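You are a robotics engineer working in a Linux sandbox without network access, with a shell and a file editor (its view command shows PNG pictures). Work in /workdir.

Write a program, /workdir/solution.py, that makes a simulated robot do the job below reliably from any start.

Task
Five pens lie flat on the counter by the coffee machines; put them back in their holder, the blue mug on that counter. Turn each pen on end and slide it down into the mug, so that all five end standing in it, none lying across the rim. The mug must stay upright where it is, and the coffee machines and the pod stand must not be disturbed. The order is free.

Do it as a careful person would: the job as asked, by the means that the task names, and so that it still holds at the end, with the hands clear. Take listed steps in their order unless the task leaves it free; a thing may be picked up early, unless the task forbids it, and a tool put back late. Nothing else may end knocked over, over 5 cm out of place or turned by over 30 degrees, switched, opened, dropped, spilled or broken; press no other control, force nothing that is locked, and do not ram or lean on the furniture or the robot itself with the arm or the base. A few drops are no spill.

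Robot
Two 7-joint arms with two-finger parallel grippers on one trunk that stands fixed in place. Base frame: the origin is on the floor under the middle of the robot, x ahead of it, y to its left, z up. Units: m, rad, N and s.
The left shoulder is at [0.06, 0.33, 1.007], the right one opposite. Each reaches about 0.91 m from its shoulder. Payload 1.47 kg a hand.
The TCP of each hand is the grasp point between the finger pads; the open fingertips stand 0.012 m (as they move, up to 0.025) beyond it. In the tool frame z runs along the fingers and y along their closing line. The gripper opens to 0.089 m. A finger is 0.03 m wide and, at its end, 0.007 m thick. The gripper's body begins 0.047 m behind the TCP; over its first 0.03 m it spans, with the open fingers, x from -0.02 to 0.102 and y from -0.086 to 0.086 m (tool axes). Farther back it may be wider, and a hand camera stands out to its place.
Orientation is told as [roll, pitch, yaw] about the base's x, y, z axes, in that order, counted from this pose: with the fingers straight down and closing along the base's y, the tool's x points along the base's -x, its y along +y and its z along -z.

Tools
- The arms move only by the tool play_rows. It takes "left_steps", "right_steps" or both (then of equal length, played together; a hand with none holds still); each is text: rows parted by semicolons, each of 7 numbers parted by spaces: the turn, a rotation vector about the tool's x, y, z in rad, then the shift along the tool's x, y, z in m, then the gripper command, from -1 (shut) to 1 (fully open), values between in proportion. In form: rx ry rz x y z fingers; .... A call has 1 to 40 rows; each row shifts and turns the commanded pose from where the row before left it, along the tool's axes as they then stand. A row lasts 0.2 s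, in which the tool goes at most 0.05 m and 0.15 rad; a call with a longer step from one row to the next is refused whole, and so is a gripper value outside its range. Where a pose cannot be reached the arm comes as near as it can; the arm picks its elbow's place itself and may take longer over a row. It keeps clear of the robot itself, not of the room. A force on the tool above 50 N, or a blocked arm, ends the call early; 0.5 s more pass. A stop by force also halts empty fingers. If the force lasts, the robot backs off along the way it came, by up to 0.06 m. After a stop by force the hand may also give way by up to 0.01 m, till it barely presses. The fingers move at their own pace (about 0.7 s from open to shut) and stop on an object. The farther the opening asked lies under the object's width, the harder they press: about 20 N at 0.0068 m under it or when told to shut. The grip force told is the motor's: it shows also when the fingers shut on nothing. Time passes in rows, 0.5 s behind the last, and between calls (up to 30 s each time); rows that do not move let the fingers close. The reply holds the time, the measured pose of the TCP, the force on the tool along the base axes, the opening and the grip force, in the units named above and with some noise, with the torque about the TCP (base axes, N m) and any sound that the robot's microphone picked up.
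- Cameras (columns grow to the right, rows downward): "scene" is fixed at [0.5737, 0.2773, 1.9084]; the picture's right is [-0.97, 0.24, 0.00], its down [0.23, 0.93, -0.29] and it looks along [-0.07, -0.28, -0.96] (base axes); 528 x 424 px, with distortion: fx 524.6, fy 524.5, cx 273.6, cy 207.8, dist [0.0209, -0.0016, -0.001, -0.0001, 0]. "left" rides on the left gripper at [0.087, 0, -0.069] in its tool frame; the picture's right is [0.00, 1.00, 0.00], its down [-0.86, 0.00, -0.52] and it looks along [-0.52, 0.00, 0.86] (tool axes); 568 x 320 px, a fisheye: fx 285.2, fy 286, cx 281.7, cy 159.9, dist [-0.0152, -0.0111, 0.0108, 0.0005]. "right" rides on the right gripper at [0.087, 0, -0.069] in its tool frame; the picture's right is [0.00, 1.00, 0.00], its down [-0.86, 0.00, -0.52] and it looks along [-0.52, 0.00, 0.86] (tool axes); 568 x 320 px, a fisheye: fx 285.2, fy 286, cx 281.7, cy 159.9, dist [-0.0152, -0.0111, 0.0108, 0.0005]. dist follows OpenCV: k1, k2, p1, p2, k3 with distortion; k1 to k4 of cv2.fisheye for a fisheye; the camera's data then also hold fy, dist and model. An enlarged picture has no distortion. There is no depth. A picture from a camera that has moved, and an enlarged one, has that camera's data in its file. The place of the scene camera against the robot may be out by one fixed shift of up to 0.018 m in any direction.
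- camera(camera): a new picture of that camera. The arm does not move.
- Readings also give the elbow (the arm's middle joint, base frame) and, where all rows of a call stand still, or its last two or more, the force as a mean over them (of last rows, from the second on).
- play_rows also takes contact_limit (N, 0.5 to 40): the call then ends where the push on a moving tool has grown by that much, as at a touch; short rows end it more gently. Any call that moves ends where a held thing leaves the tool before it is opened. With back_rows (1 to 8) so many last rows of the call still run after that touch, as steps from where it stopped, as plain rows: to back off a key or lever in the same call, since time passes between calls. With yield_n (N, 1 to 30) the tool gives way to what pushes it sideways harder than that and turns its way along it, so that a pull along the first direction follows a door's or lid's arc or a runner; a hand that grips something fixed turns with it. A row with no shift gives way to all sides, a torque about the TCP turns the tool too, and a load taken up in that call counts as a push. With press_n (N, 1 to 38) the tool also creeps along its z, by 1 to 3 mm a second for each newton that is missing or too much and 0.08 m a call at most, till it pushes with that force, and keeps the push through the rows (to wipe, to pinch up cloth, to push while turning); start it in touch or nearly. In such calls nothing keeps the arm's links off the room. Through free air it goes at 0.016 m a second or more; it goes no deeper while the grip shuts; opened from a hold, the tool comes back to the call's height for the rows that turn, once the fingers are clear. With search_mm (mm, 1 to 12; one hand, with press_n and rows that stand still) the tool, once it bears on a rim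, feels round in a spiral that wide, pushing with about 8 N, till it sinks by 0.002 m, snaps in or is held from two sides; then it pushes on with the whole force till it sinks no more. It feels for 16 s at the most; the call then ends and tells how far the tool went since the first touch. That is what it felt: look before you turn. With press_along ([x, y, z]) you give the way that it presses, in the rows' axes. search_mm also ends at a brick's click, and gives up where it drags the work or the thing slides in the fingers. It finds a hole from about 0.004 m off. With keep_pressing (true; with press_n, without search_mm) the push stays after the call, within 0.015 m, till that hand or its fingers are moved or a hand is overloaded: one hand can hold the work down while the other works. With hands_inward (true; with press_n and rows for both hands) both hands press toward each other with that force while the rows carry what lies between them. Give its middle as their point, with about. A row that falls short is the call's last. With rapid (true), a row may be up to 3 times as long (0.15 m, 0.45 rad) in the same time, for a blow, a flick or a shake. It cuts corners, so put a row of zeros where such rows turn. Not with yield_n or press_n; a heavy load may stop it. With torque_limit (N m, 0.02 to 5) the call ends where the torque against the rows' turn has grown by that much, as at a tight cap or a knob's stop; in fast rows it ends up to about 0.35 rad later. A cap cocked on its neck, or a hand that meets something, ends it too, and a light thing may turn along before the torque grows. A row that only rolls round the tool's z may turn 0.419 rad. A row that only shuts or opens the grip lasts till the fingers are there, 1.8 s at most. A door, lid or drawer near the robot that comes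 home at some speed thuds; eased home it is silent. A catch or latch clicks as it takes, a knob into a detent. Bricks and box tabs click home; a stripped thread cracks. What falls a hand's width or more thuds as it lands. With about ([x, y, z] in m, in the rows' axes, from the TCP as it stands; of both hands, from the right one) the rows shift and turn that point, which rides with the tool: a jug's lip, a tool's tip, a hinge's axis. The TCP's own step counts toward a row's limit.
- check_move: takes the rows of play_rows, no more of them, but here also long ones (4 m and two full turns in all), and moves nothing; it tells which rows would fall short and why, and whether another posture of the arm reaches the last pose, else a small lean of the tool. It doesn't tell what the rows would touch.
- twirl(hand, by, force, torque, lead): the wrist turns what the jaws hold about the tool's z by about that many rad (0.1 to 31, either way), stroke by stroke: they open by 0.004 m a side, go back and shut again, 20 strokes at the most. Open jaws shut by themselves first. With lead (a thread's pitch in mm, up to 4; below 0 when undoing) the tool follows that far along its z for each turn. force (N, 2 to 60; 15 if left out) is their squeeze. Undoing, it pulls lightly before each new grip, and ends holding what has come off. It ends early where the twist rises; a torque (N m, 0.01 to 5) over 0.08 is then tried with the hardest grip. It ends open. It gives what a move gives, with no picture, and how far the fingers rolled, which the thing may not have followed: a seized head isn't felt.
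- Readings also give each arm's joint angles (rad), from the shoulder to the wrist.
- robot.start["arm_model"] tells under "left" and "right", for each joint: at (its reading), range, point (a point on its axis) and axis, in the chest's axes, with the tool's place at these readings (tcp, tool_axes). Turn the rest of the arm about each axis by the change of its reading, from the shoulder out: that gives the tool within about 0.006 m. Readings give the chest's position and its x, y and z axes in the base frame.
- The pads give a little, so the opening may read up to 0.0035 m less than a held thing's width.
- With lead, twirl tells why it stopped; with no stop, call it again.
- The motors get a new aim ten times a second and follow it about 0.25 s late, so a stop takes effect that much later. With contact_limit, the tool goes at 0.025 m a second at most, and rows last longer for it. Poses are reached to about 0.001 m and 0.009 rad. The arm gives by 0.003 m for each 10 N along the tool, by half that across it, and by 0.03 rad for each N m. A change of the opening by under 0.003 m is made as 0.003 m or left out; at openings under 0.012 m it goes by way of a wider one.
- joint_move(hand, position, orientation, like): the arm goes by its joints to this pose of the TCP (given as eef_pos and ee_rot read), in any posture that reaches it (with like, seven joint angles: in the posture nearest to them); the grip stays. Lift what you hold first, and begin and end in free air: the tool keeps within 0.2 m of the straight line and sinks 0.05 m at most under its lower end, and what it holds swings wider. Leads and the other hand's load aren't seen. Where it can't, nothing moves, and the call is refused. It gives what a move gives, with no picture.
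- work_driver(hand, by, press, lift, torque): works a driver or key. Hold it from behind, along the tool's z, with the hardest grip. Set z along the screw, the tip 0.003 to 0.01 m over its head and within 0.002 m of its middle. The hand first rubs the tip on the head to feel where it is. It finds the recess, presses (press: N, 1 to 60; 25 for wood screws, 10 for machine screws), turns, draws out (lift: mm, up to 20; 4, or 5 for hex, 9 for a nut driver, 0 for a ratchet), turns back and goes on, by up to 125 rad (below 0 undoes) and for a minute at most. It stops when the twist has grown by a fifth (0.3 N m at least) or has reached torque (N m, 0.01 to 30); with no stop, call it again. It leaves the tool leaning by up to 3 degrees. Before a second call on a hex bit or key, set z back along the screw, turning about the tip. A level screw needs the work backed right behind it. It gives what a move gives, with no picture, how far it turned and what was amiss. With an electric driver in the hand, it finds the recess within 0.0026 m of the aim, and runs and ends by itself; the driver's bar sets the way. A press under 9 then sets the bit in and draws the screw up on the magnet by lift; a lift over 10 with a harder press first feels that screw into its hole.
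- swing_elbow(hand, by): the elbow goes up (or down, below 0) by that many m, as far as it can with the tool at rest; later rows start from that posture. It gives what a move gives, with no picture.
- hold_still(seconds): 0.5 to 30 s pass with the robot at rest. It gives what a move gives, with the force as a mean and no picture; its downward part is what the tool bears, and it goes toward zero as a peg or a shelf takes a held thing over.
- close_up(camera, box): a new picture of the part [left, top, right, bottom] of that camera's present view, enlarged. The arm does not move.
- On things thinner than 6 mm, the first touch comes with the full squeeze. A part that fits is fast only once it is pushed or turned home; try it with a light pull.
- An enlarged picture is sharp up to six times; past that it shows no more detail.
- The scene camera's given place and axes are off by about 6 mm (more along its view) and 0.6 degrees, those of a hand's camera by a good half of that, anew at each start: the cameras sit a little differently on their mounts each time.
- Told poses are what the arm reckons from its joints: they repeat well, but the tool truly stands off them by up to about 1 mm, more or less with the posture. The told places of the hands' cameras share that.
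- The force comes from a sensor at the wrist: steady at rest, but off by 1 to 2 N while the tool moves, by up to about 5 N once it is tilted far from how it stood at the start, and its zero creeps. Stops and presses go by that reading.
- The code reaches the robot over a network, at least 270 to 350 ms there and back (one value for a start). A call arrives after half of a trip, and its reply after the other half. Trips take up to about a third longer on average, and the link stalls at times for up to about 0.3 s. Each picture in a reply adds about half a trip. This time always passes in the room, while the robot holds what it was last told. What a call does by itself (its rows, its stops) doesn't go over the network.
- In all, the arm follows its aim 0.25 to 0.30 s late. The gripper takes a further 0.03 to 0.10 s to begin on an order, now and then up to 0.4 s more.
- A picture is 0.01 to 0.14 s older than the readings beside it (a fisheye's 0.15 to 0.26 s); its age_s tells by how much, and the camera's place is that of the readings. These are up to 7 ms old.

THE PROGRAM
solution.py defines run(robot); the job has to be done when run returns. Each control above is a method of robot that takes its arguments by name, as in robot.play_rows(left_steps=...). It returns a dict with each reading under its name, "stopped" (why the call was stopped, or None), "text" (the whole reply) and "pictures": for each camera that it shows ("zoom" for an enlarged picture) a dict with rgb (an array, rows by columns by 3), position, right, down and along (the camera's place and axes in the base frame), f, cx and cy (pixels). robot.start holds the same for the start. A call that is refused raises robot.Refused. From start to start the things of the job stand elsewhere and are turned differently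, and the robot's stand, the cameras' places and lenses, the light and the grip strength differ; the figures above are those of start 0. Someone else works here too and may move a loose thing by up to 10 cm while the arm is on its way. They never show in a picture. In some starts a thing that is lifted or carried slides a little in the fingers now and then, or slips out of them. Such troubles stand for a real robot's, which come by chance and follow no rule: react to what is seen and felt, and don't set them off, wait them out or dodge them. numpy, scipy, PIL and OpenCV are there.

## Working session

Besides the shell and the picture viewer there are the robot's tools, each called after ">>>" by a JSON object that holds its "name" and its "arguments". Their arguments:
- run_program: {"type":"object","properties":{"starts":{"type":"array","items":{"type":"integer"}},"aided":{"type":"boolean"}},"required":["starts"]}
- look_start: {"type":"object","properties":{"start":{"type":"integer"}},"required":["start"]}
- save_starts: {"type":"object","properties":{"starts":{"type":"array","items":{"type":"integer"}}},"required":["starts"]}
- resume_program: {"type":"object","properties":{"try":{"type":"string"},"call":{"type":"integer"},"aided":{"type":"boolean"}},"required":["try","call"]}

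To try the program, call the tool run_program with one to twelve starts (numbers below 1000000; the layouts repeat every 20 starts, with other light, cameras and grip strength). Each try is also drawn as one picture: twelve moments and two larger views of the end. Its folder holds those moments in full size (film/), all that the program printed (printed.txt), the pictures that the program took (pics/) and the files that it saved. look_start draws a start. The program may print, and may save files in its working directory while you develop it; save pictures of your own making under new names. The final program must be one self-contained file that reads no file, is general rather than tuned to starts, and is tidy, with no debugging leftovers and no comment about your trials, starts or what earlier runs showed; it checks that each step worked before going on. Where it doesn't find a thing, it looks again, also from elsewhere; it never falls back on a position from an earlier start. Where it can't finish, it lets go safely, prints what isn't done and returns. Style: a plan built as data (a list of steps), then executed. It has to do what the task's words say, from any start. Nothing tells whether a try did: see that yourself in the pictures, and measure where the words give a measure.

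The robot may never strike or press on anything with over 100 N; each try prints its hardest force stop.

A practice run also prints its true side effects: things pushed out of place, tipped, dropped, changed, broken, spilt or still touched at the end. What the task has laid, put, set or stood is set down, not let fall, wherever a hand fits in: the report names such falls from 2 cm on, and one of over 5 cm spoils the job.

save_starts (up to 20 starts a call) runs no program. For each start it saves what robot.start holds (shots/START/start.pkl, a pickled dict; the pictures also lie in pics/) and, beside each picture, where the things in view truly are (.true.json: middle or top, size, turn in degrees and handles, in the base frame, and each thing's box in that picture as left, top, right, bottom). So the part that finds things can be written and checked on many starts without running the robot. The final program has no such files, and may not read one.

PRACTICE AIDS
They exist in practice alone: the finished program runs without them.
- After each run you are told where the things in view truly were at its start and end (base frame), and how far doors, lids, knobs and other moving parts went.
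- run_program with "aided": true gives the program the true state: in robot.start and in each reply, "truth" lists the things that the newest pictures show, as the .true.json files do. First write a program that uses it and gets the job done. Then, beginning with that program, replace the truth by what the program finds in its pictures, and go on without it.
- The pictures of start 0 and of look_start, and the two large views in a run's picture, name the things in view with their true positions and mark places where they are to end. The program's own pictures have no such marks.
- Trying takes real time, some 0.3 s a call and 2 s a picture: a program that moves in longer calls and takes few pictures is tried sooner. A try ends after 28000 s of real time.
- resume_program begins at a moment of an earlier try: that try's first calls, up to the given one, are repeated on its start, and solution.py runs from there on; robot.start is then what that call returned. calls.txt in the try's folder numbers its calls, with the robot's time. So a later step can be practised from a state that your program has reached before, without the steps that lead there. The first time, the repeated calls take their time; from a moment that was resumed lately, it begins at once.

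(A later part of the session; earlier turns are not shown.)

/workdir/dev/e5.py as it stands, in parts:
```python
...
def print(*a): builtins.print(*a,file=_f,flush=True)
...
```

```bash
cd /workdir/runs/010_start3; grep -v '^read\|^look\|^mug\|^check\|      T' log.txt | cut -c1-330 | head -90
```

```text
step PREPARE
eye left [-0.6, -0.7, -5.7]
step PREPARE
eye right [-2.7, 1.9, 1.3]
finds ([0.585, -0.002, 0.0] [0.583, -0.002, 0.0] None) ((0.980 0.685 0.185 1) (0.950 0.685 0.124 1) (0.930 0.574 -0.216 -180) (0.930 0.685 0.247 -1) (0.930 0.576 -0.156 -180) (0.530 0.521 -0.234 97) (0.410 0.549 0.338 179) (0.410 0.777 0.310 3))
scene [0.526, 0.312, 0.91] [0.584, -0.002, 0.0] 75.000 5 0
step PINCH left 1 0.018 45 0 [0.685, 0.2465, 0.9155] [0.0, 0.0, 0.025]
sight 0.944 [-1.8866, -5.8835, -1.9026, -2.2185]
sight 0.765 [0.0087, -0.4999, 0.0087, -0.4999]
step CARRY
step AIM
held 0.927 4.000
aim left [-1.5, -0.5, 0.0]
step STAND
gap (0.003 0.007) 3.424 stopped in row 18 (left hand): the force on the tool changed by as much as was asked; the commanded pose now lies on the row's line, as far along as the tool got
step WITHDRAW
step CHECK
finds ([0.584, -0.001, 0.0] [0.583, -0.002, 0.0] None) ((0.980 0.685 0.186 0) (0.950 0.685 0.124 1) (0.940 0.574 -0.217 180) (0.930 0.576 -0.156 -180) (0.520 0.521 -0.232 97) (0.420 0.548 0.339 180) (0.400 0.778 0.311 3) (0.380 0.531 -0.308 90))
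scene [0.526, 0.312, 0.91] [0.5835, -0.0015, 0.0] 72.000 4 1
step PINCH right -1 0.018 45 0 [0.574, -0.2165, 0.9155] [0.0608, 0.0, 0.025]
sight 0.967 [1.0113, -1.5934, 1.006, -0.3717]
sight 0.908 [-0.9983, -1.1021, -0.9929, 0.1196]
step CARRY
SETBACK the right arm did not get there (stopped in row 30 (right hand): the held thing left the tool; the commanded pose is now the measured one)
finds ([0.5845, -0.002, 0.0] [0.583, -0.0015, 0.0] None) ((0.980 0.685 0.186 0) (0.960 0.685 0.125 1) (0.930 0.574 -0.156 -179) (0.570 0.522 -0.235 96) (0.430 0.549 0.339 179) (0.400 0.776 0.311 3) (0.390 0.542 0.015 -98) (0.370 0.805 0.249 96))
finds ([0.5845, -0.002, 0.0] [0.583, -0.0015, 0.0] None [0.584, -0.0035, 0.0]) ((0.980 0.685 0.186 0) (0.960 0.684 0.122 2) (0.930 0.574 -0.156 -179) (0.570 0.522 -0.235 96) (0.430 0.549 0.339 179) (0.400 0.776 0.311 3) (0.390 0.542 0.015 -98) (0.370 0.805 0.249 96))
finds ([0.5845, -0.002, 0.0] [0.583, -0.0015, 0.0] None [0.584, -0.0035, 0.0] [0.583, -0.0025, 0.0]) ((0.980 0.685 0.186 0) (0.960 0.684 0.122 2) (0.930 0.574 -0.156 -179) (0.570 0.522 -0.235 96) (0.430 0.549 0.339 179) (0.400 0.776 0.311 3) (0.390 0.542 0.015 -98) (0.370 0.805 0.249 96))
finds ([0.5845, -0.002, 0.0] [0.583, -0.0015, 0.0] None [0.584, -0.0035, 0.0] [0.583, -0.0025, 0.0] [0.5845, -0.0025, 0.0]) ((0.980 0.685 0.186 0) (0.960 0.684 0.122 2) (0.930 0.574 -0.156 -179) (0.600 0.535 -0.268 -88) (0.430 0.549 0.339 179) (0.400 0.776 0.311 3) (0.390 0.542 0.015 -98) (0.380 0.509 -0.175 -162))
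finds ([0.5845, -0.002, 0.0] [0.583, -0.0015, 0.0] None [0.584, -0.0035, 0.0] [0.583, -0.0025, 0.0] [0.5845, -0.0025, 0.0] [0.5845, -0.004, 0.0]) ((0.980 0.685 0.186 0) (0.960 0.684 0.122 2) (0.930 0.574 -0.156 -179) (0.600 0.535 -0.268 -88) (0.430 0.549 0.339 179) (0.400 0.776 0.311 3) (0.390 0.542 0.015 -98) (0.380 0.509 -0.17
scene [0.526, 0.312, 0.91] [0.5843, -0.0025, 0.0] 72.000 4 1
step PINCH left 1 0.018 45 0 [0.685, 0.186, 0.9155] [0.0, 0.0, 0.025]
sight 0.978 [-0.8661, -4.2717, -0.8874, -1.8284]
sight 0.784 [0.0087, -0.4999, 0.0087, -0.4999]
step CARRY
step AIM
held 0.940 4.500
aim left [-2.0, 0.0, 0.0]
step STAND
gap (0.003 -0.007) 0.849 stopped in row 19 (left hand): the force on the tool changed by as much as was asked; the commanded pose now lies on the row's line, as far along as the tool got
step WITHDRAW
step CHECK
finds ([0.5845, -0.0025, 0.0] [0.583, -0.0015, 0.0] None) ((0.960 0.685 0.124 1) (0.940 0.576 -0.156 -180) (0.550 0.522 -0.236 96) (0.430 0.549 0.338 179) (0.410 0.805 0.249 96) (0.390 0.527 0.387 90) (0.390 0.777 0.310 4) (0.380 0.542 0.015 -98))
finds ([0.5845, -0.0025, 0.0] [0.583, -0.0015, 0.0] None [0.5845, -0.003, 0.0]) ((0.960 0.685 0.122 2) (0.940 0.576 -0.156 -180) (0.550 0.522 -0.236 96) (0.430 0.549 0.338 179) (0.410 0.805 0.249 96) (0.390 0.527 0.387 90) (0.390 0.777 0.310 4) (0.380 0.542 0.015 -98))
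finds ([0.5845, -0.0025, 0.0] [0.583, -0.0015, 0.0] None [0.5845, -0.003, 0.0] [0.5825, -0.003, 0.0]) ((0.960 0.685 0.122 2) (0.940 0.576 -0.156 -180) (0.550 0.522 -0.236 96) (0.430 0.549 0.338 179) (0.410 0.805 0.249 96) (0.390 0.527 0.387 90) (0.390 0.777 0.310 4) (0.380 0.542 0.015 -98))
finds ([0.5845, -0.0025, 0.0] [0.583, -0.0015, 0.0] None [0.5845, -0.003, 0.0] [0.5825, -0.003, 0.0] [0.585, -0.0015, 0.0]) ((0.960 0.685 0.122 2) (0.940 0.576 -0.156 -180) (0.630 0.532 -0.254 -93) (0.430 0.549 0.338 179) (0.410 0.805 0.249 96) (0.390 0.527 0.387 90) (0.390 0.777 0.310 4) (0.380 0.542 0.015 -98))
finds ([0.5845, -0.0025, 0.0] [0.583, -0.0015, 0.0] None [0.5845, -0.003, 0.0] [0.5825, -0.003, 0.0] [0.585, -0.0015, 0.0] [0.5835, -0.0035, 0.0]) ((0.960 0.685 0.122 2) (0.940 0.576 -0.156 -180) (0.630 0.532 -0.254 -93) (0.430 0.549 0.338 179) (0.410 0.805 0.249 96) (0.390 0.527 0.387 90) (0.390 0.777 0.310 4) (0.380 0.542 0.01
scene [0.526, 0.312, 0.91] [0.584, -0.0027, 0.0] 72.000 3 2
SETBACK things do not lie as planned
finds ([0.5845, -0.0025, 0.0] [0.583, -0.0015, 0.0] None) ((0.950 0.685 0.124 1) (0.940 0.574 -0.155 -179) (0.540 0.522 -0.235 96) (0.470 0.807 0.302 -5) (0.430 0.551 0.339 179) (0.400 0.804 0.249 95) (0.390 0.543 -0.027 100) (0.380 0.531 -0.310 91))
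finds ([0.5845, -0.0025, 0.0] [0.583, -0.0015, 0.0] None [0.5845, -0.0025, 0.0]) ((0.960 0.684 0.122 1) (0.940 0.574 -0.155 -179) (0.540 0.522 -0.235 96) (0.470 0.807 0.302 -5) (0.430 0.551 0.339 179) (0.400 0.804 0.249 95) (0.390 0.543 -0.027 100) (0.380 0.531 -0.310 91))
finds ([0.5845, -0.0025, 0.0] [0.583, -0.0015, 0.0] None [0.5845, -0.0025, 0.0] [0.5825, -0.003, 0.0]) ((0.960 0.684 0.122 1) (0.940 0.574 -0.155 -179) (0.540 0.522 -0.235 96) (0.470 0.807 0.302 -5) (0.430 0.551 0.339 179) (0.400 0.804 0.249 95) (0.390 0.543 -0.027 100) (0.380 0.531 -0.310 91))
finds ([0.5845, -0.0025, 0.0] [0.583, -0.0015, 0.0] None [0.5845, -0.0025, 0.0] [0.5825, -0.003, 0.0] [0.5845, -0.0015, 0.0]) ((0.960 0.684 0.122 1) (0.940 0.574 -0.155 -179) (0.660 0.532 -0.253 -93) (0.470 0.807 0.302 -5) (0.430 0.551 0.339 179) (0.400 0.804 0.249 95) (0.390 0.543 -0.027 100) (0.370 0.527 0.387 90))
finds ([0.5845, -0.0025, 0.0] [0.583, -0.0015, 0.0] None [0.5845, -0.0025, 0.0] [0.5825, -0.003, 0.0] [0.5845, -0.0015, 0.0] [0.5835, -0.0035, 0.0]) ((0.960 0.684 0.122 1) (0.940 0.574 -0.155 -179) (0.660 0.532 -0.253 -93) (0.470 0.807 0.302 -5) (0.430 0.551 0.339 179) (0.400 0.804 0.249 95) (0.390 0.543 -0.027 100) (0.370 0.527
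scene [0.526, 0.312, 0.91] [0.584, -0.0025, 0.0] 72.000 3 2
step PINCH left 1 0.018 45 15 [0.5318, -0.2526, 0.9155] [0.0, 0.0, 0.025]
sight 0 [0.0, 0.0, 0.0, 0.0]
SETBACK a pen is no longer where it was
finds ([0.5845, -0.0015, 0.0] [0.583, -0.0015, 0.0] None) ((0.960 0.685 0.125 1) (0.930 0.575 -0.156 -180) (0.560 0.522 -0.234 96) (0.430 0.548 0.339 180) (0.410 0.542 0.015 -98) (0.400 0.805 0.250 96) (0.380 0.528 0.387 90) (0.360 0.785 0.125 179))
finds ([0.5845, -0.0015, 0.0] [0.583, -0.0015, 0.0] None [0.584, -0.003, 0.0]) ((0.960 0.684 0.122 1) (0.930 0.575 -0.156 -180) (0.560 0.522 -0.234 96) (0.430 0.548 0.339 180) (0.410 0.542 0.015 -98) (0.400 0.805 0.250 96) (0.380 0.528 0.387 90) (0.360 0.785 0.125 179))
finds ([0.5845, -0.0015, 0.0] [0.583, -0.0015, 0.0] None [0.584, -0.003, 0.0] [0.5825, -0.003, 0.0]) ((0.960 0.684 0.122 1) (0.930 0.575 -0.156 -180) (0.560 0.522 -0.234 96) (0.430 0.548 0.339 180) (0.410 0.542 0.015 -98) (0.400 0.805 0.250 96) (0.380 0.528 0.387 90) (0.360 0.785 0.125 179))
finds ([0.5845, -0.0015, 0.0] [0.583, -0.0015, 0.0] None [0.584, -0.003, 0.0] [0.5825, -0.003, 0.0] [0.5845, -0.002, 0.0]) ((0.960 0.684 0.122 1) (0.930 0.575 -0.156 -180) (0.610 0.532 -0.284 -93) (0.430 0.548 0.339 180) (0.410 0.542 0.015 -98) (0.400 0.805 0.250 96) (0.380 0.528 0.387 90) (0.360 0.785 0.125 179))
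finds ([0.5845, -0.0015, 0.0] [0.583, -0.0015, 0.0] None [0.584, -0.003, 0.0] [0.5825, -0.003, 0.0] [0.5845, -0.002, 0.0] [0.5835, -0.0035, 0.0]) ((0.960 0.684 0.122 1) (0.930 0.575 -0.156 -180) (0.610 0.532 -0.284 -93) (0.430 0.548 0.339 180) (0.410 0.542 0.015 -98) (0.400 0.805 0.250 96) (0.380 0.528 0.387 90) (0.360 0.785 0.1
scene [0.526, 0.312, 0.91] [0.5838, -0.0025, 0.0] 72.000 3 2
step PINCH right -1 0.018 45 0 [0.575, -0.156, 0.9155] [0.0598, 0.0, 0.025]
sight 0.959 [-0.9799, -2.6108, -0.9852, -1.3891]
sight 0.970 [-0.0027, 0.6109, 0.0027, -0.6109]
step CARRY
SETBACK the right arm did not get there (stopped in row 5 (right hand): the held thing left the tool; the commanded pose is now the measured one)
finds ([0.585, -0.002, 0.0] [0.5835, -0.0015, 0.0] None) ((0.950 0.685 0.124 1) (0.920 0.585 -0.156 -178) (0.570 0.522 -0.231 96) (0.420 0.549 0.338 179) (0.400 0.805 0.249 96) (0.390 0.528 0.387 90) (0.390 0.778 0.311 3) (0.390 0.544 -0.027 100))
finds ([0.585, -0.002, 0.0] [0.5835, -0.0015, 0.0] None [0.5845, -0.003, 0.0]) ((0.960 0.684 0.122 1) (0.920 0.585 -0.156 -178) (0.570 0.522 -0.231 96) (0.420 0.549 0.338 179) (0.400 0.805 0.249 96) (0.390 0.528 0.387 90) (0.390 0.778 0.311 3) (0.390 0.544 -0.027 100))
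finds ([0.585, -0.002, 0.0] [0.5835, -0.0015, 0.0] None [0.5845, -0.003, 0.0] [0.5825, -0.003, 0.0]) ((0.960 0.684 0.122 1) (0.920 0.585 -0.156 -178) (0.570 0.522 -0.231 96) (0.420 0.549 0.338 179) (0.400 0.805 0.249 96) (0.390 0.528 0.387 90) (0.390 0.778 0.311 3) (0.390 0.544 -0.027 100))
finds ([0.585, -0.002, 0.0] [0.5835, -0.0015, 0.0] None [0.5845, -0.003, 0.0] [0.5825, -0.003, 0.0] [0.5845, -0.0025, 0.0]) ((0.960 0.684 0.122 1) (0.920 0.585 -0.156 -178) (0.570 0.522 -0.231 96) (0.420 0.549 0.338 179) (0.400 0.805 0.249 96) (0.400 0.517 -0.174 -164) (0.390 0.528 0.387 90) (0.390 0.778 0.311 3))
finds ([0.585, -0.002, 0.0] [0.5835, -0.0015, 0.0] None [0.5845, -0.003, 0.0] [0.5825, -0.003, 0.0] [0.5845, -0.0025, 0.0] [0.5835, -0.0035, 0.0]) ((0.960 0.684 0.122 1) (0.920 0.585 -0.156 -178) (0.610 0.531 -0.316 -93) (0.570 0.522 -0.231 96) (0.420 0.549 0.338 179) (0.400 0.805 0.249 96) (0.400 0.517 -0.174 -164) (0.390 0.528
scene [0.526, 0.312, 0.91] [0.584, -0.0027, 0.0] 72.000 3 2
step PINCH right -1 0.018 40 0 [0.5848, -0.1565, 0.9155] [0.0474, 0.0, 0.025]
sight 0.925 [1.0755, -2.7032, 1.0115, -0.2606]
sight 0.954 [-1.9873, -1.1457, -2.0033, 0.0759]
step CARRY
SETBACK the right arm did not get there (stopped in row 15 (right hand): the held thing left the tool; the commanded pose is now the measured one)
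finds ([0.5845, -0.002, 0.0] [0.5835, -0.0015, 0.0] None) ((0.960 0.685 0.125 1) (0.900 0.635 -0.161 180) (0.600 0.522 -0.227 96) (0.440 0.799 0.302 -5) (0.420 0.548 0.338 179) (0.400 0.543 -0.025 99) (0.370 0.805 0.249 96) (0.360 0.531 -0.306 92))
finds ([0.5845, -0.002, 0.0] [0.5835, -0.0015, 0.0] None [0.584, -0.0025, 0.0]) ((0.960 0.683 0.124 1) (0.900 0.635 -0.161 180) (0.600 0.522 -0.227 96) (0.440 0.799 0.302 -5) (0.420 0.548 0.338 179) (0.400 0.543 -0.025 99) (0.370 0.805 0.249 96) (0.360 0.531 -0.306 92))
finds ([0.5845, -0.002, 0.0] [0.5835, -0.0015, 0.0] None [0.584, -0.0025, 0.0] [0.5825, -0.0025, 0.0]) ((0.960 0.683 0.124 1) (0.900 0.635 -0.161 180) (0.600 0.522 -0.227 96) (0.440 0.799 0.302 -5) (0.420 0.548 0.338 179) (0.400 0.543 -0.025 99) (0.370 0.805 0.249 96) (0.360 0.531 -0.306 92))
finds ([0.5845, -0.002, 0.0] [0.5835, -0.0015, 0.0] None [0.584, -0.0025, 0.0] [0.5825, -0.0025, 0.0] [0.584, -0.0025, 0.0]) ((0.960 0.683 0.124 1) (0.900 0.635 -0.161 180) (0.600 0.522 -0.227 96) (0.440 0.799 0.302 -5) (0.420 0.548 0.338 179) (0.400 0.543 -0.025 99) (0.390 0.801 0.269 93) (0.360 0.531 -0.306 92))
finds ([0.5845, -0.002, 0.0] [0.5835, -0.0015, 0.0] None [0.584, -0.0025, 0.0] [0.5825, -0.0025, 0.0] [0.584, -0.0025, 0.0] [0.5835, -0.003, 0.0]) ((0.960 0.683 0.124 1) (0.900 0.635 -0.161 180) (0.610 0.531 -0.311 -93) (0.600 0.522 -0.227 96) (0.440 0.799 0.302 -5) (0.420 0.548 0.338 179) (0.400 0.543 -0.025 99) (0.390 0.801 0.
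scene [0.526, 0.312, 0.91] [0.5838, -0.0025, 0.0] 72.000 3 2
step PINCH right -1 0.018 45 0 [0.635, -0.161, 0.9155] [0.0, 0.0, 0.025]
sight 0.920 [1.9913, 1.8849, 2.0073, -1.7802]
sight 0.930 [-0.9874, -1.137, -1.0034, 0.0847]
step CARRY
step AIM
```

View /workdir/runs/010_start3/film.png

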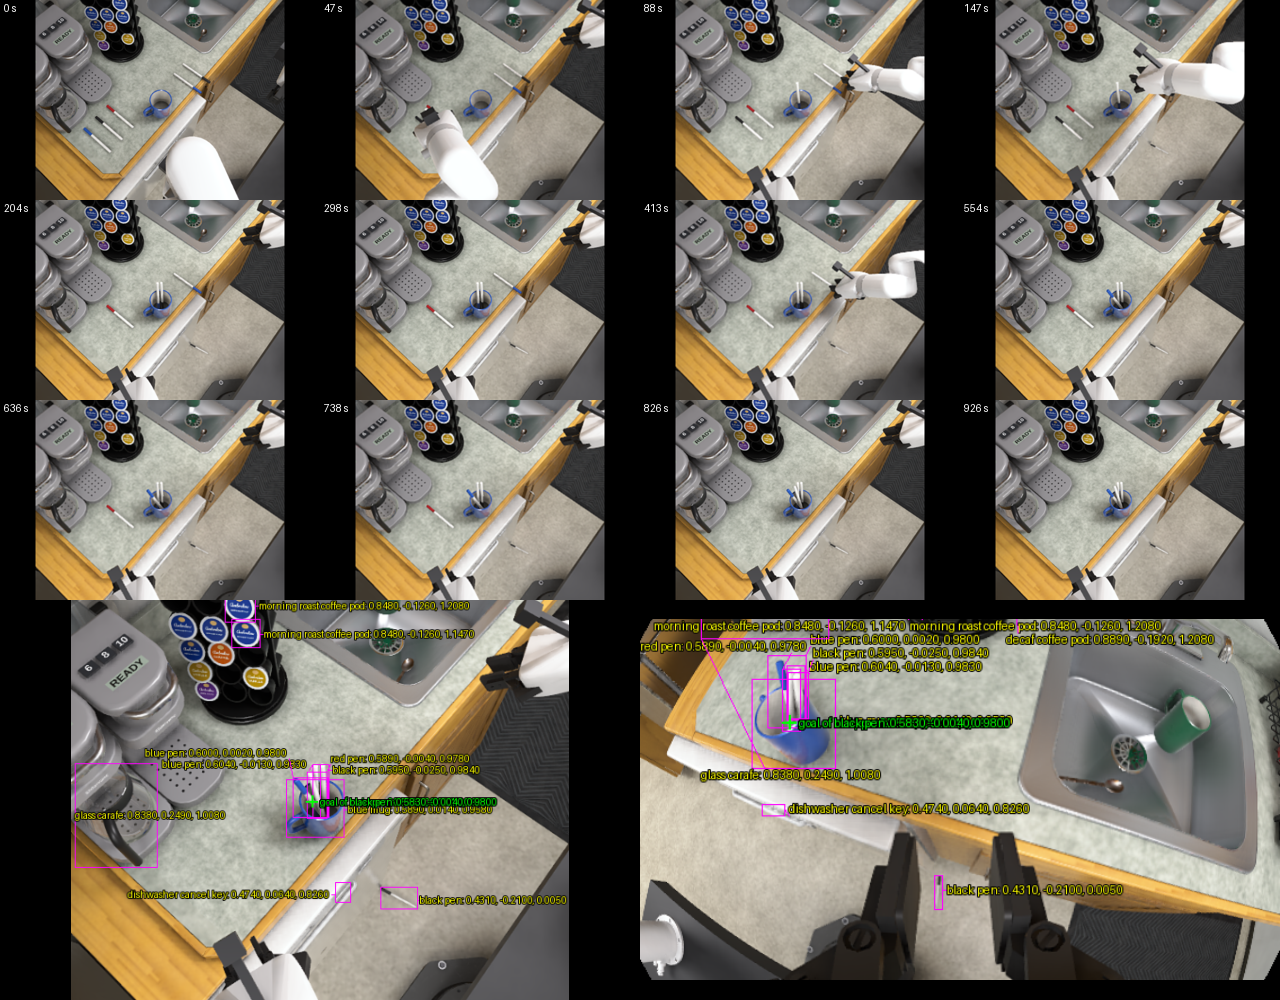

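```bash
cd /workdir/runs; for d in 010_start*; do echo == $d; grep -B3 -A0 'read.*left the tool' $d/log.txt | grep '^read' | cut -c1-175 | sed 's/; the comm.*//'; done; grep -A8 'left the tool' 010_start3/log.txt | grep ' T ' | head; grep -c . 010_start3/printed.txt; grep -i 'fall\|fell' 010_start*/printed.txt | head
```

```text
== 010_start0
read 284.300 left [0.6736, 0.116, 1.0341] [0.14, 0.18, 0.23, 1.92, -0.81, 0.41, 1.02] 0.000 [0.7, -0.9, -1.9] stopped in row 8 (left hand): the held thing left the tool; the c
== 010_start13
== 010_start3
read 104.300 right [0.5948, -0.1885, 1.1961] [0.8, -0.3, -0.48, 2.02, -0.22, 0.61, -3.03] 0.000 [0.2, -0.1, -0.6] stopped in row 30 (right hand): the held thing left the tool;
read 355.700 right [0.5576, -0.1577, 0.9618] [-0.84, -0.25, 1.12, 2.48, -0.72, 0.04, 1.07] 0.000 [0.9, 0.4, -0.3] stopped in row 5 (right hand): the held thing left the tool; 
read 421.600 right [0.5771, -0.1583, 1.1083] [-0.06, -0.24, 0.4, 2.15, -0.24, 0.56, 0.51] 0.000 [0.5, 0.2, -1.0] stopped in row 15 (right hand): the held thing left the tool; 
== 010_start4
read 219.000 left [0.6252, 0.1283, 0.9949] [0.04, 0.08, 0.31, 2.14, -1.02, 0.31, 1.24] 0.000 [1.0, 0.5, 1.3] stopped in row 6 (left hand): the held thing left the tool; the co
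== 010_start6
read 225.900 left [0.6753, 0.1293, 1.0862] [0.15, 0.12, 0.22, 1.88, -0.62, 0.48, 0.82] 0.000 [-0.8, 0.0, 0.0] stopped in row 12 (left hand): the held thing left the tool; the 
read 326.700 left [0.7541, 0.0723, 1.028] [0.54, 0.47, -0.22, 1.6, 0.52, 0.34, -0.52] 0.000 [-1.2, -0.8, -0.3] stopped in row 8 (left hand): the held thing left the tool; the 
== 010_start9
      T blue pen (0.604, -0.014, 0.983, -98.0, 160) [109. 164. 193.]
      T black pen (0.685, 0.18, 0.915, 90.0, 90) [ 62. 326. 336.]
      T blue pen (0.575, -0.158, 0.915, -90.0, 90) [206.  35. 192.]
      T black pen (0.585, -0.19, 0.988, 98.0, 25) [154.   1. 140.]
      T blue pen (0.604, -0.014, 0.983, -98.0, 160) 
      T black pen (0.685, 0.18, 0.915, 90.0, 90) 
      T blue pen (0.575, -0.158, 0.915, -90.0, 90) 
      T black pen (0.437, -0.209, 0.025, -116.0, 81) 
      T blue pen (0.604, -0.014, 0.983, -98.0, 160) 
      T black pen (0.685, 0.18, 0.915, 90.0, 90) 
13
```

```bash
cd /workdir/runs; for d in 010_start{0,4,6,9,13}; do echo == $d; grep '^step PINCH\|^gap\|^SETB\|^step LAY\|^aim\|^held\|^sight' $d/log.txt | sed 's/stopped in row.*/T/; s/step //' | awk '/^sight/{printf " s%s",$2; next} /^held/{printf " h%s/%s",$2,$3; next} /^aim/{printf " aim%s%s",$3,$4; next} /^gap/{printf " gap%s",$4; next} /^PINCH/{printf "\n%s %s in%s L%s S%s %s%s",$2,$3,$4,$5,$6,$7,$8; next} {printf " | %s",substr($0,1,50)}'; echo; done
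```

```text
== 010_start0

left 1 in0.018 L45 S0 [0.728,0.2365, s0.917 s0.713 h0.903/0.000 aim[2.0,1.0, gap5.567
right -1 in0.018 L45 S0 [0.626,-0.2185, s0.953 s0.899 h1.019/1.000 aim[2.5,1.5, gap0.404
left 1 in0.018 L45 S0 [0.733,0.1835, s0.981 s0.769 h0.953/4.000 aim[1.0,0.5, gap2.931
right -1 in0.018 L45 S0 [0.626,-0.159, s0.927 s0.963 h1.028/2.500 aim[2.0,2.0, gap-0.735
left 1 in0.018 L45 S0 [0.7331,0.1205, s0.961 s0.750 | SETBACK the left arm did not get there (T
left 1 in0.018 L45 S0 [0.718,0.114, s0.964 s0.753 h0.934/0.500 aim[1.5,0.5, gap4.801
== 010_start4

right -1 in0.018 L45 S0 [0.575,-0.2665, s0.946 s0.902 h0.990/0.000 aim[3.0,-0.5, gap3.581
left 1 in0.018 L45 S0 [0.687,0.193, s0.924 s0.696 h0.929/1.000 aim[1.0,-3.0, gap3.907
right -1 in0.018 L45 S0 [0.575,-0.206, s0.925 s0.963 h0.972/0.000 aim[2.0,0.0, gap1.181
left 1 in0.018 L45 S0 [0.687,0.1325, s0.972 s0.756 | SETBACK the left arm did not get there (T
left 1 in0.018 L40 S0 [0.681,0.133, s0.972 s0.745 h0.921/2.500 aim[1.0,-2.5, gap1.290
left 1 in0.018 L45 S-15 [0.687,0.0705, s0.964 s0.914 h0.922/4.000 aim[0.5,-2.5, gap1.232
== 010_start6

right -1 in0.018 L45 S0 [0.625,-0.2665, s0.943 s0.905 h0.940/7.500 aim[1.5,-1.5, gap-0.796
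left 1 in0.018 L45 S0 [0.734,0.1915, s0.942 s0.716 h0.946/3.500 aim[1.5,-1.0, gap1.802
right -1 in0.018 L45 S0 [0.626,-0.205, s0.926 s0.971 h0.954/4.000 aim[2.0,-1.5, gap4.824
left 1 in0.018 L45 S0 [0.734,0.1305, s0.986 s0.750 | SETBACK the left arm did not get there (T
left 1 in0.018 L45 S0 [0.705,0.1335, s0.989 s0.767 h0.953/1.000 aim[0.5,-1.5, gap2.510
left 1 in0.095 L45 S-30 [0.735,0.071, s0.667 s0.311 | SETBACK the left arm did not get there (T
left 1 in0.018 L45 S-15 [0.735,0.0827, s0.968 s0.894 h0.970/3.500 aim[0.5,-1.5, gap1.011
== 010_start9

right -1 in0.018 L45 S0 [0.574,-0.267, s0.941 s0.911 h0.992/1.500 aim[-0.5,1.5, gap-0.069
left 1 in0.018 L45 S0 [0.686,0.1945, s0.936 s0.809 h0.927/3.500 aim[-2.0,2.0, gap-1.795
right -1 in0.018 L45 S0 [0.573,-0.206, s0.915 s0.966 h0.923/0.500 aim[0.0,1.0, gap1.392
left 1 in0.018 L45 S0 [0.687,0.1335, s0.976 s0.796 h0.922/2.000 aim[-2.5,2.0, gap-0.655
left 1 in0.120 L45 S-15 [0.687,0.072, s0.317 | SETBACK a pen is no longer where it was
left 1 in0.095 L45 S-15 [0.689,0.0725, s0.470 | SETBACK a pen is no longer where it was
left 1 in0.070 L45 S-15 [0.689,0.0725, s0.708 s0.425 | LAY
left 1 in0.018 L45 S0 [0.636,0.17, s0.960 s0.806 h0.933/3.000 aim[-2.5,1.5, gap-1.019
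== 010_start13

left 1 in0.018 L45 S0 [0.684,0.2405, s0.939 s0.811 h0.939/1.500 aim[1.0,0.5, gap1.927
right -1 in0.018 L45 S0 [0.574,-0.218, s0.957 s0.901 h0.928/1.000 aim[1.0,0.5, gap0.504
left 1 in0.018 L45 S0 [0.686,0.1835, s0.983 s0.747 h0.944/2.000 aim[0.5,0.0, gap1.352
right -1 in0.018 L45 S0 [0.575,-0.1585, s0.927 s0.965 h0.991/0.500 aim[0.5,0.5, gap1.085
left 1 in0.018 L50 S-15 [0.686,0.123, s0.966 s0.865 h0.954/2.000 aim[0.5,0.0, gap1.415
```

```bash
cd /workdir/runs; cat > /workdir/dev/inhand.py <<'EOF'
import sys,re,numpy as np
for d in sys.argv[1:]:
    print('==',d); out=''; step=''; last=None
    for l in open(d+'/log.txt'):
        if l.startswith('step'):
            step=l.split()[1]
            if step=='PINCH': print(out); out=l.split()[2][0]+' L'+l.split()[5]+':'
        elif l.startswith('read'):
            last=l
            if 'left the tool' in l: out+=' LOST@%s'%l.split()[1]
        elif l.startswith('      T') and 'pen' in l:
            m=re.search(r'\) \[(.*)\]',l)
            if m:
                v=np.array(m.group(1).replace('.',' ').split(),float)
                if np.linalg.norm(v)<100 and abs(v[1])<8: out+=' %s(%d,%d)'%(step[0],v[0],v[2])
    print(out)
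EOF
python /workdir/dev/inhand.py 010_start*; grep -h 'INHAND\|SETBACK' 009_start*/log.txt | grep -c SETBACK;  grep -B3 'left the tool' 009_start*/log.txt 007*/log.txt| grep 'left the tool' | cut -c1-200
```

```text
== 010_start0

l L45: P(28,62) C(29,61) C(28,62) A(27,62) A(27,61) S(28,61)
r L45: P(25,57) C(25,57) C(26,57) A(26,58) A(25,57) S(16,66) S(26,57)
l L45: P(27,61) C(28,60) C(24,62) A(24,63) A(24,62) S(24,62) S(7,74)
r L45: P(23,58) C(24,57) C(24,57) A(24,58) A(23,58) S(24,58)
l L45: P(26,60) LOST@284.300
l L45: P(28,61) C(28,61) C(26,61) A(26,61) A(26,61) S(26,62)
== 010_start13

l L45: P(25,60) C(26,59) C(26,59) A(25,60) A(25,60) S(27,59)
r L45: P(24,58) C(25,58) C(25,58) A(24,58) A(24,58) S(18,66) S(24,58)
l L45: P(25,59) C(25,59) C(25,59) A(25,60) A(25,59) S(9,73) S(25,59) S(8,72)
r L45: P(26,58) C(27,58) C(26,57) A(26,58) A(26,58) S(26,57)
l L50: P(21,63) C(21,63) C(22,63) A(21,63) A(22,63) S(22,63) S(9,72)
== 010_start3

l L45: P(26,60) C(23,63) C(23,63) A(23,63) A(23,63) S(24,62)
r L45: P(25,58) C(26,57) LOST@104.300
l L45: P(25,59) C(23,60) C(23,61) A(23,60) A(24,61) S(18,66) S(24,60)
l L45:
r L45: P(28,58) LOST@355.700 C(-14,53)
r L40: P(26,55) LOST@421.600
r L45: P(25,58) C(25,59) C(25,58) A(25,58) A(25,59) S(25,58)
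l L45:
l L45:
r L45:
l L45: P(25,60) C(25,59) C(24,59) A(24,59) A(24,59) S(25,59) S(14,73)
l L50:
l L40:
== 010_start4

r L45: P(26,58) C(27,58) C(27,58) A(27,58) A(27,59) S(28,58)
l L45: P(25,60) C(26,61) C(27,61) A(26,61) A(26,61) S(27,61)
r L45: P(25,58) C(25,58) C(25,57) A(25,58) A(25,58) S(25,58) S(10,70)
l L45: P(25,60) LOST@219.000 C(-19,94)
l L40: P(27,56) C(28,55) C(28,56) A(28,56) A(28,56) S(9,72) S(29,55) S(17,66) S(11,71)
l L45: P(24,59) C(24,59) C(25,59) A(26,60) A(25,60) S(26,59)
== 010_start6

r L45: P(23,57) C(21,59) C(21,61) A(21,61) A(20,60) S(21,60)
l L45: P(25,60) C(25,61) C(24,60) A(24,60) A(25,60) S(25,61)
r L45: P(24,58) C(24,57) C(24,61) A(26,63) A(26,63) S(26,62) S(9,76)
l L45: P(25,59) LOST@225.900
l L45: P(25,59) C(25,60) C(25,60) A(25,60) A(26,60) S(25,60) S(17,69) S(10,73)
l L45: P(-33,3) LOST@326.700
l L45: P(24,59) C(24,60) C(24,59) A(25,60) A(24,59) S(25,59)
== 010_start9

r L45: P(25,57) C(26,57) C(26,58) A(25,57) A(25,58) S(26,57)
l L45: P(24,57) C(24,57) C(23,57) A(24,57) A(24,57) S(24,57)
r L45: P(27,57) C(27,58) C(27,58) A(27,57) A(27,58) S(27,57) S(10,73)
l L45: P(24,58) C(24,58) C(24,58) A(24,58) A(24,57) S(25,57) S(21,71) S(5,73)
l L45:
l L45:
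l L45: P(-13,20) C(-14,20) C(-13,21) L(-14,21)
l L45: P(24,58) C(24,58) C(23,58) A(24,57) A(23,57) S(24,57)
17
009_start15/log.txt:play left [0.626 0.24  0.99 ] [-0.042 -0.003  0.131  2.3   -0.826  0.089  0.888] 0.0 stopped in row 4 (left hand): the held thing left the tool; the commanded pose is now the measu
009_start15/log.txt:SETBACK the left arm was stopped in row 4 (left hand): the held thing left the tool; the commanded pose is now the measured one pen 0
009_start15/log.txt:play right [ 0.554 -0.218  0.968] [-0.677 -0.286  0.916  2.604 -0.129 -0.045  0.436] 0.0 stopped in row 5 (right hand): the held thing left the tool; the commanded pose is now the 
009_start15/log.txt:SETBACK the right arm was stopped in row 5 (right hand): the held thing left the tool; the commanded pose is now the measured one pen 4grep: 007*/log.txt: No such file or directory
```

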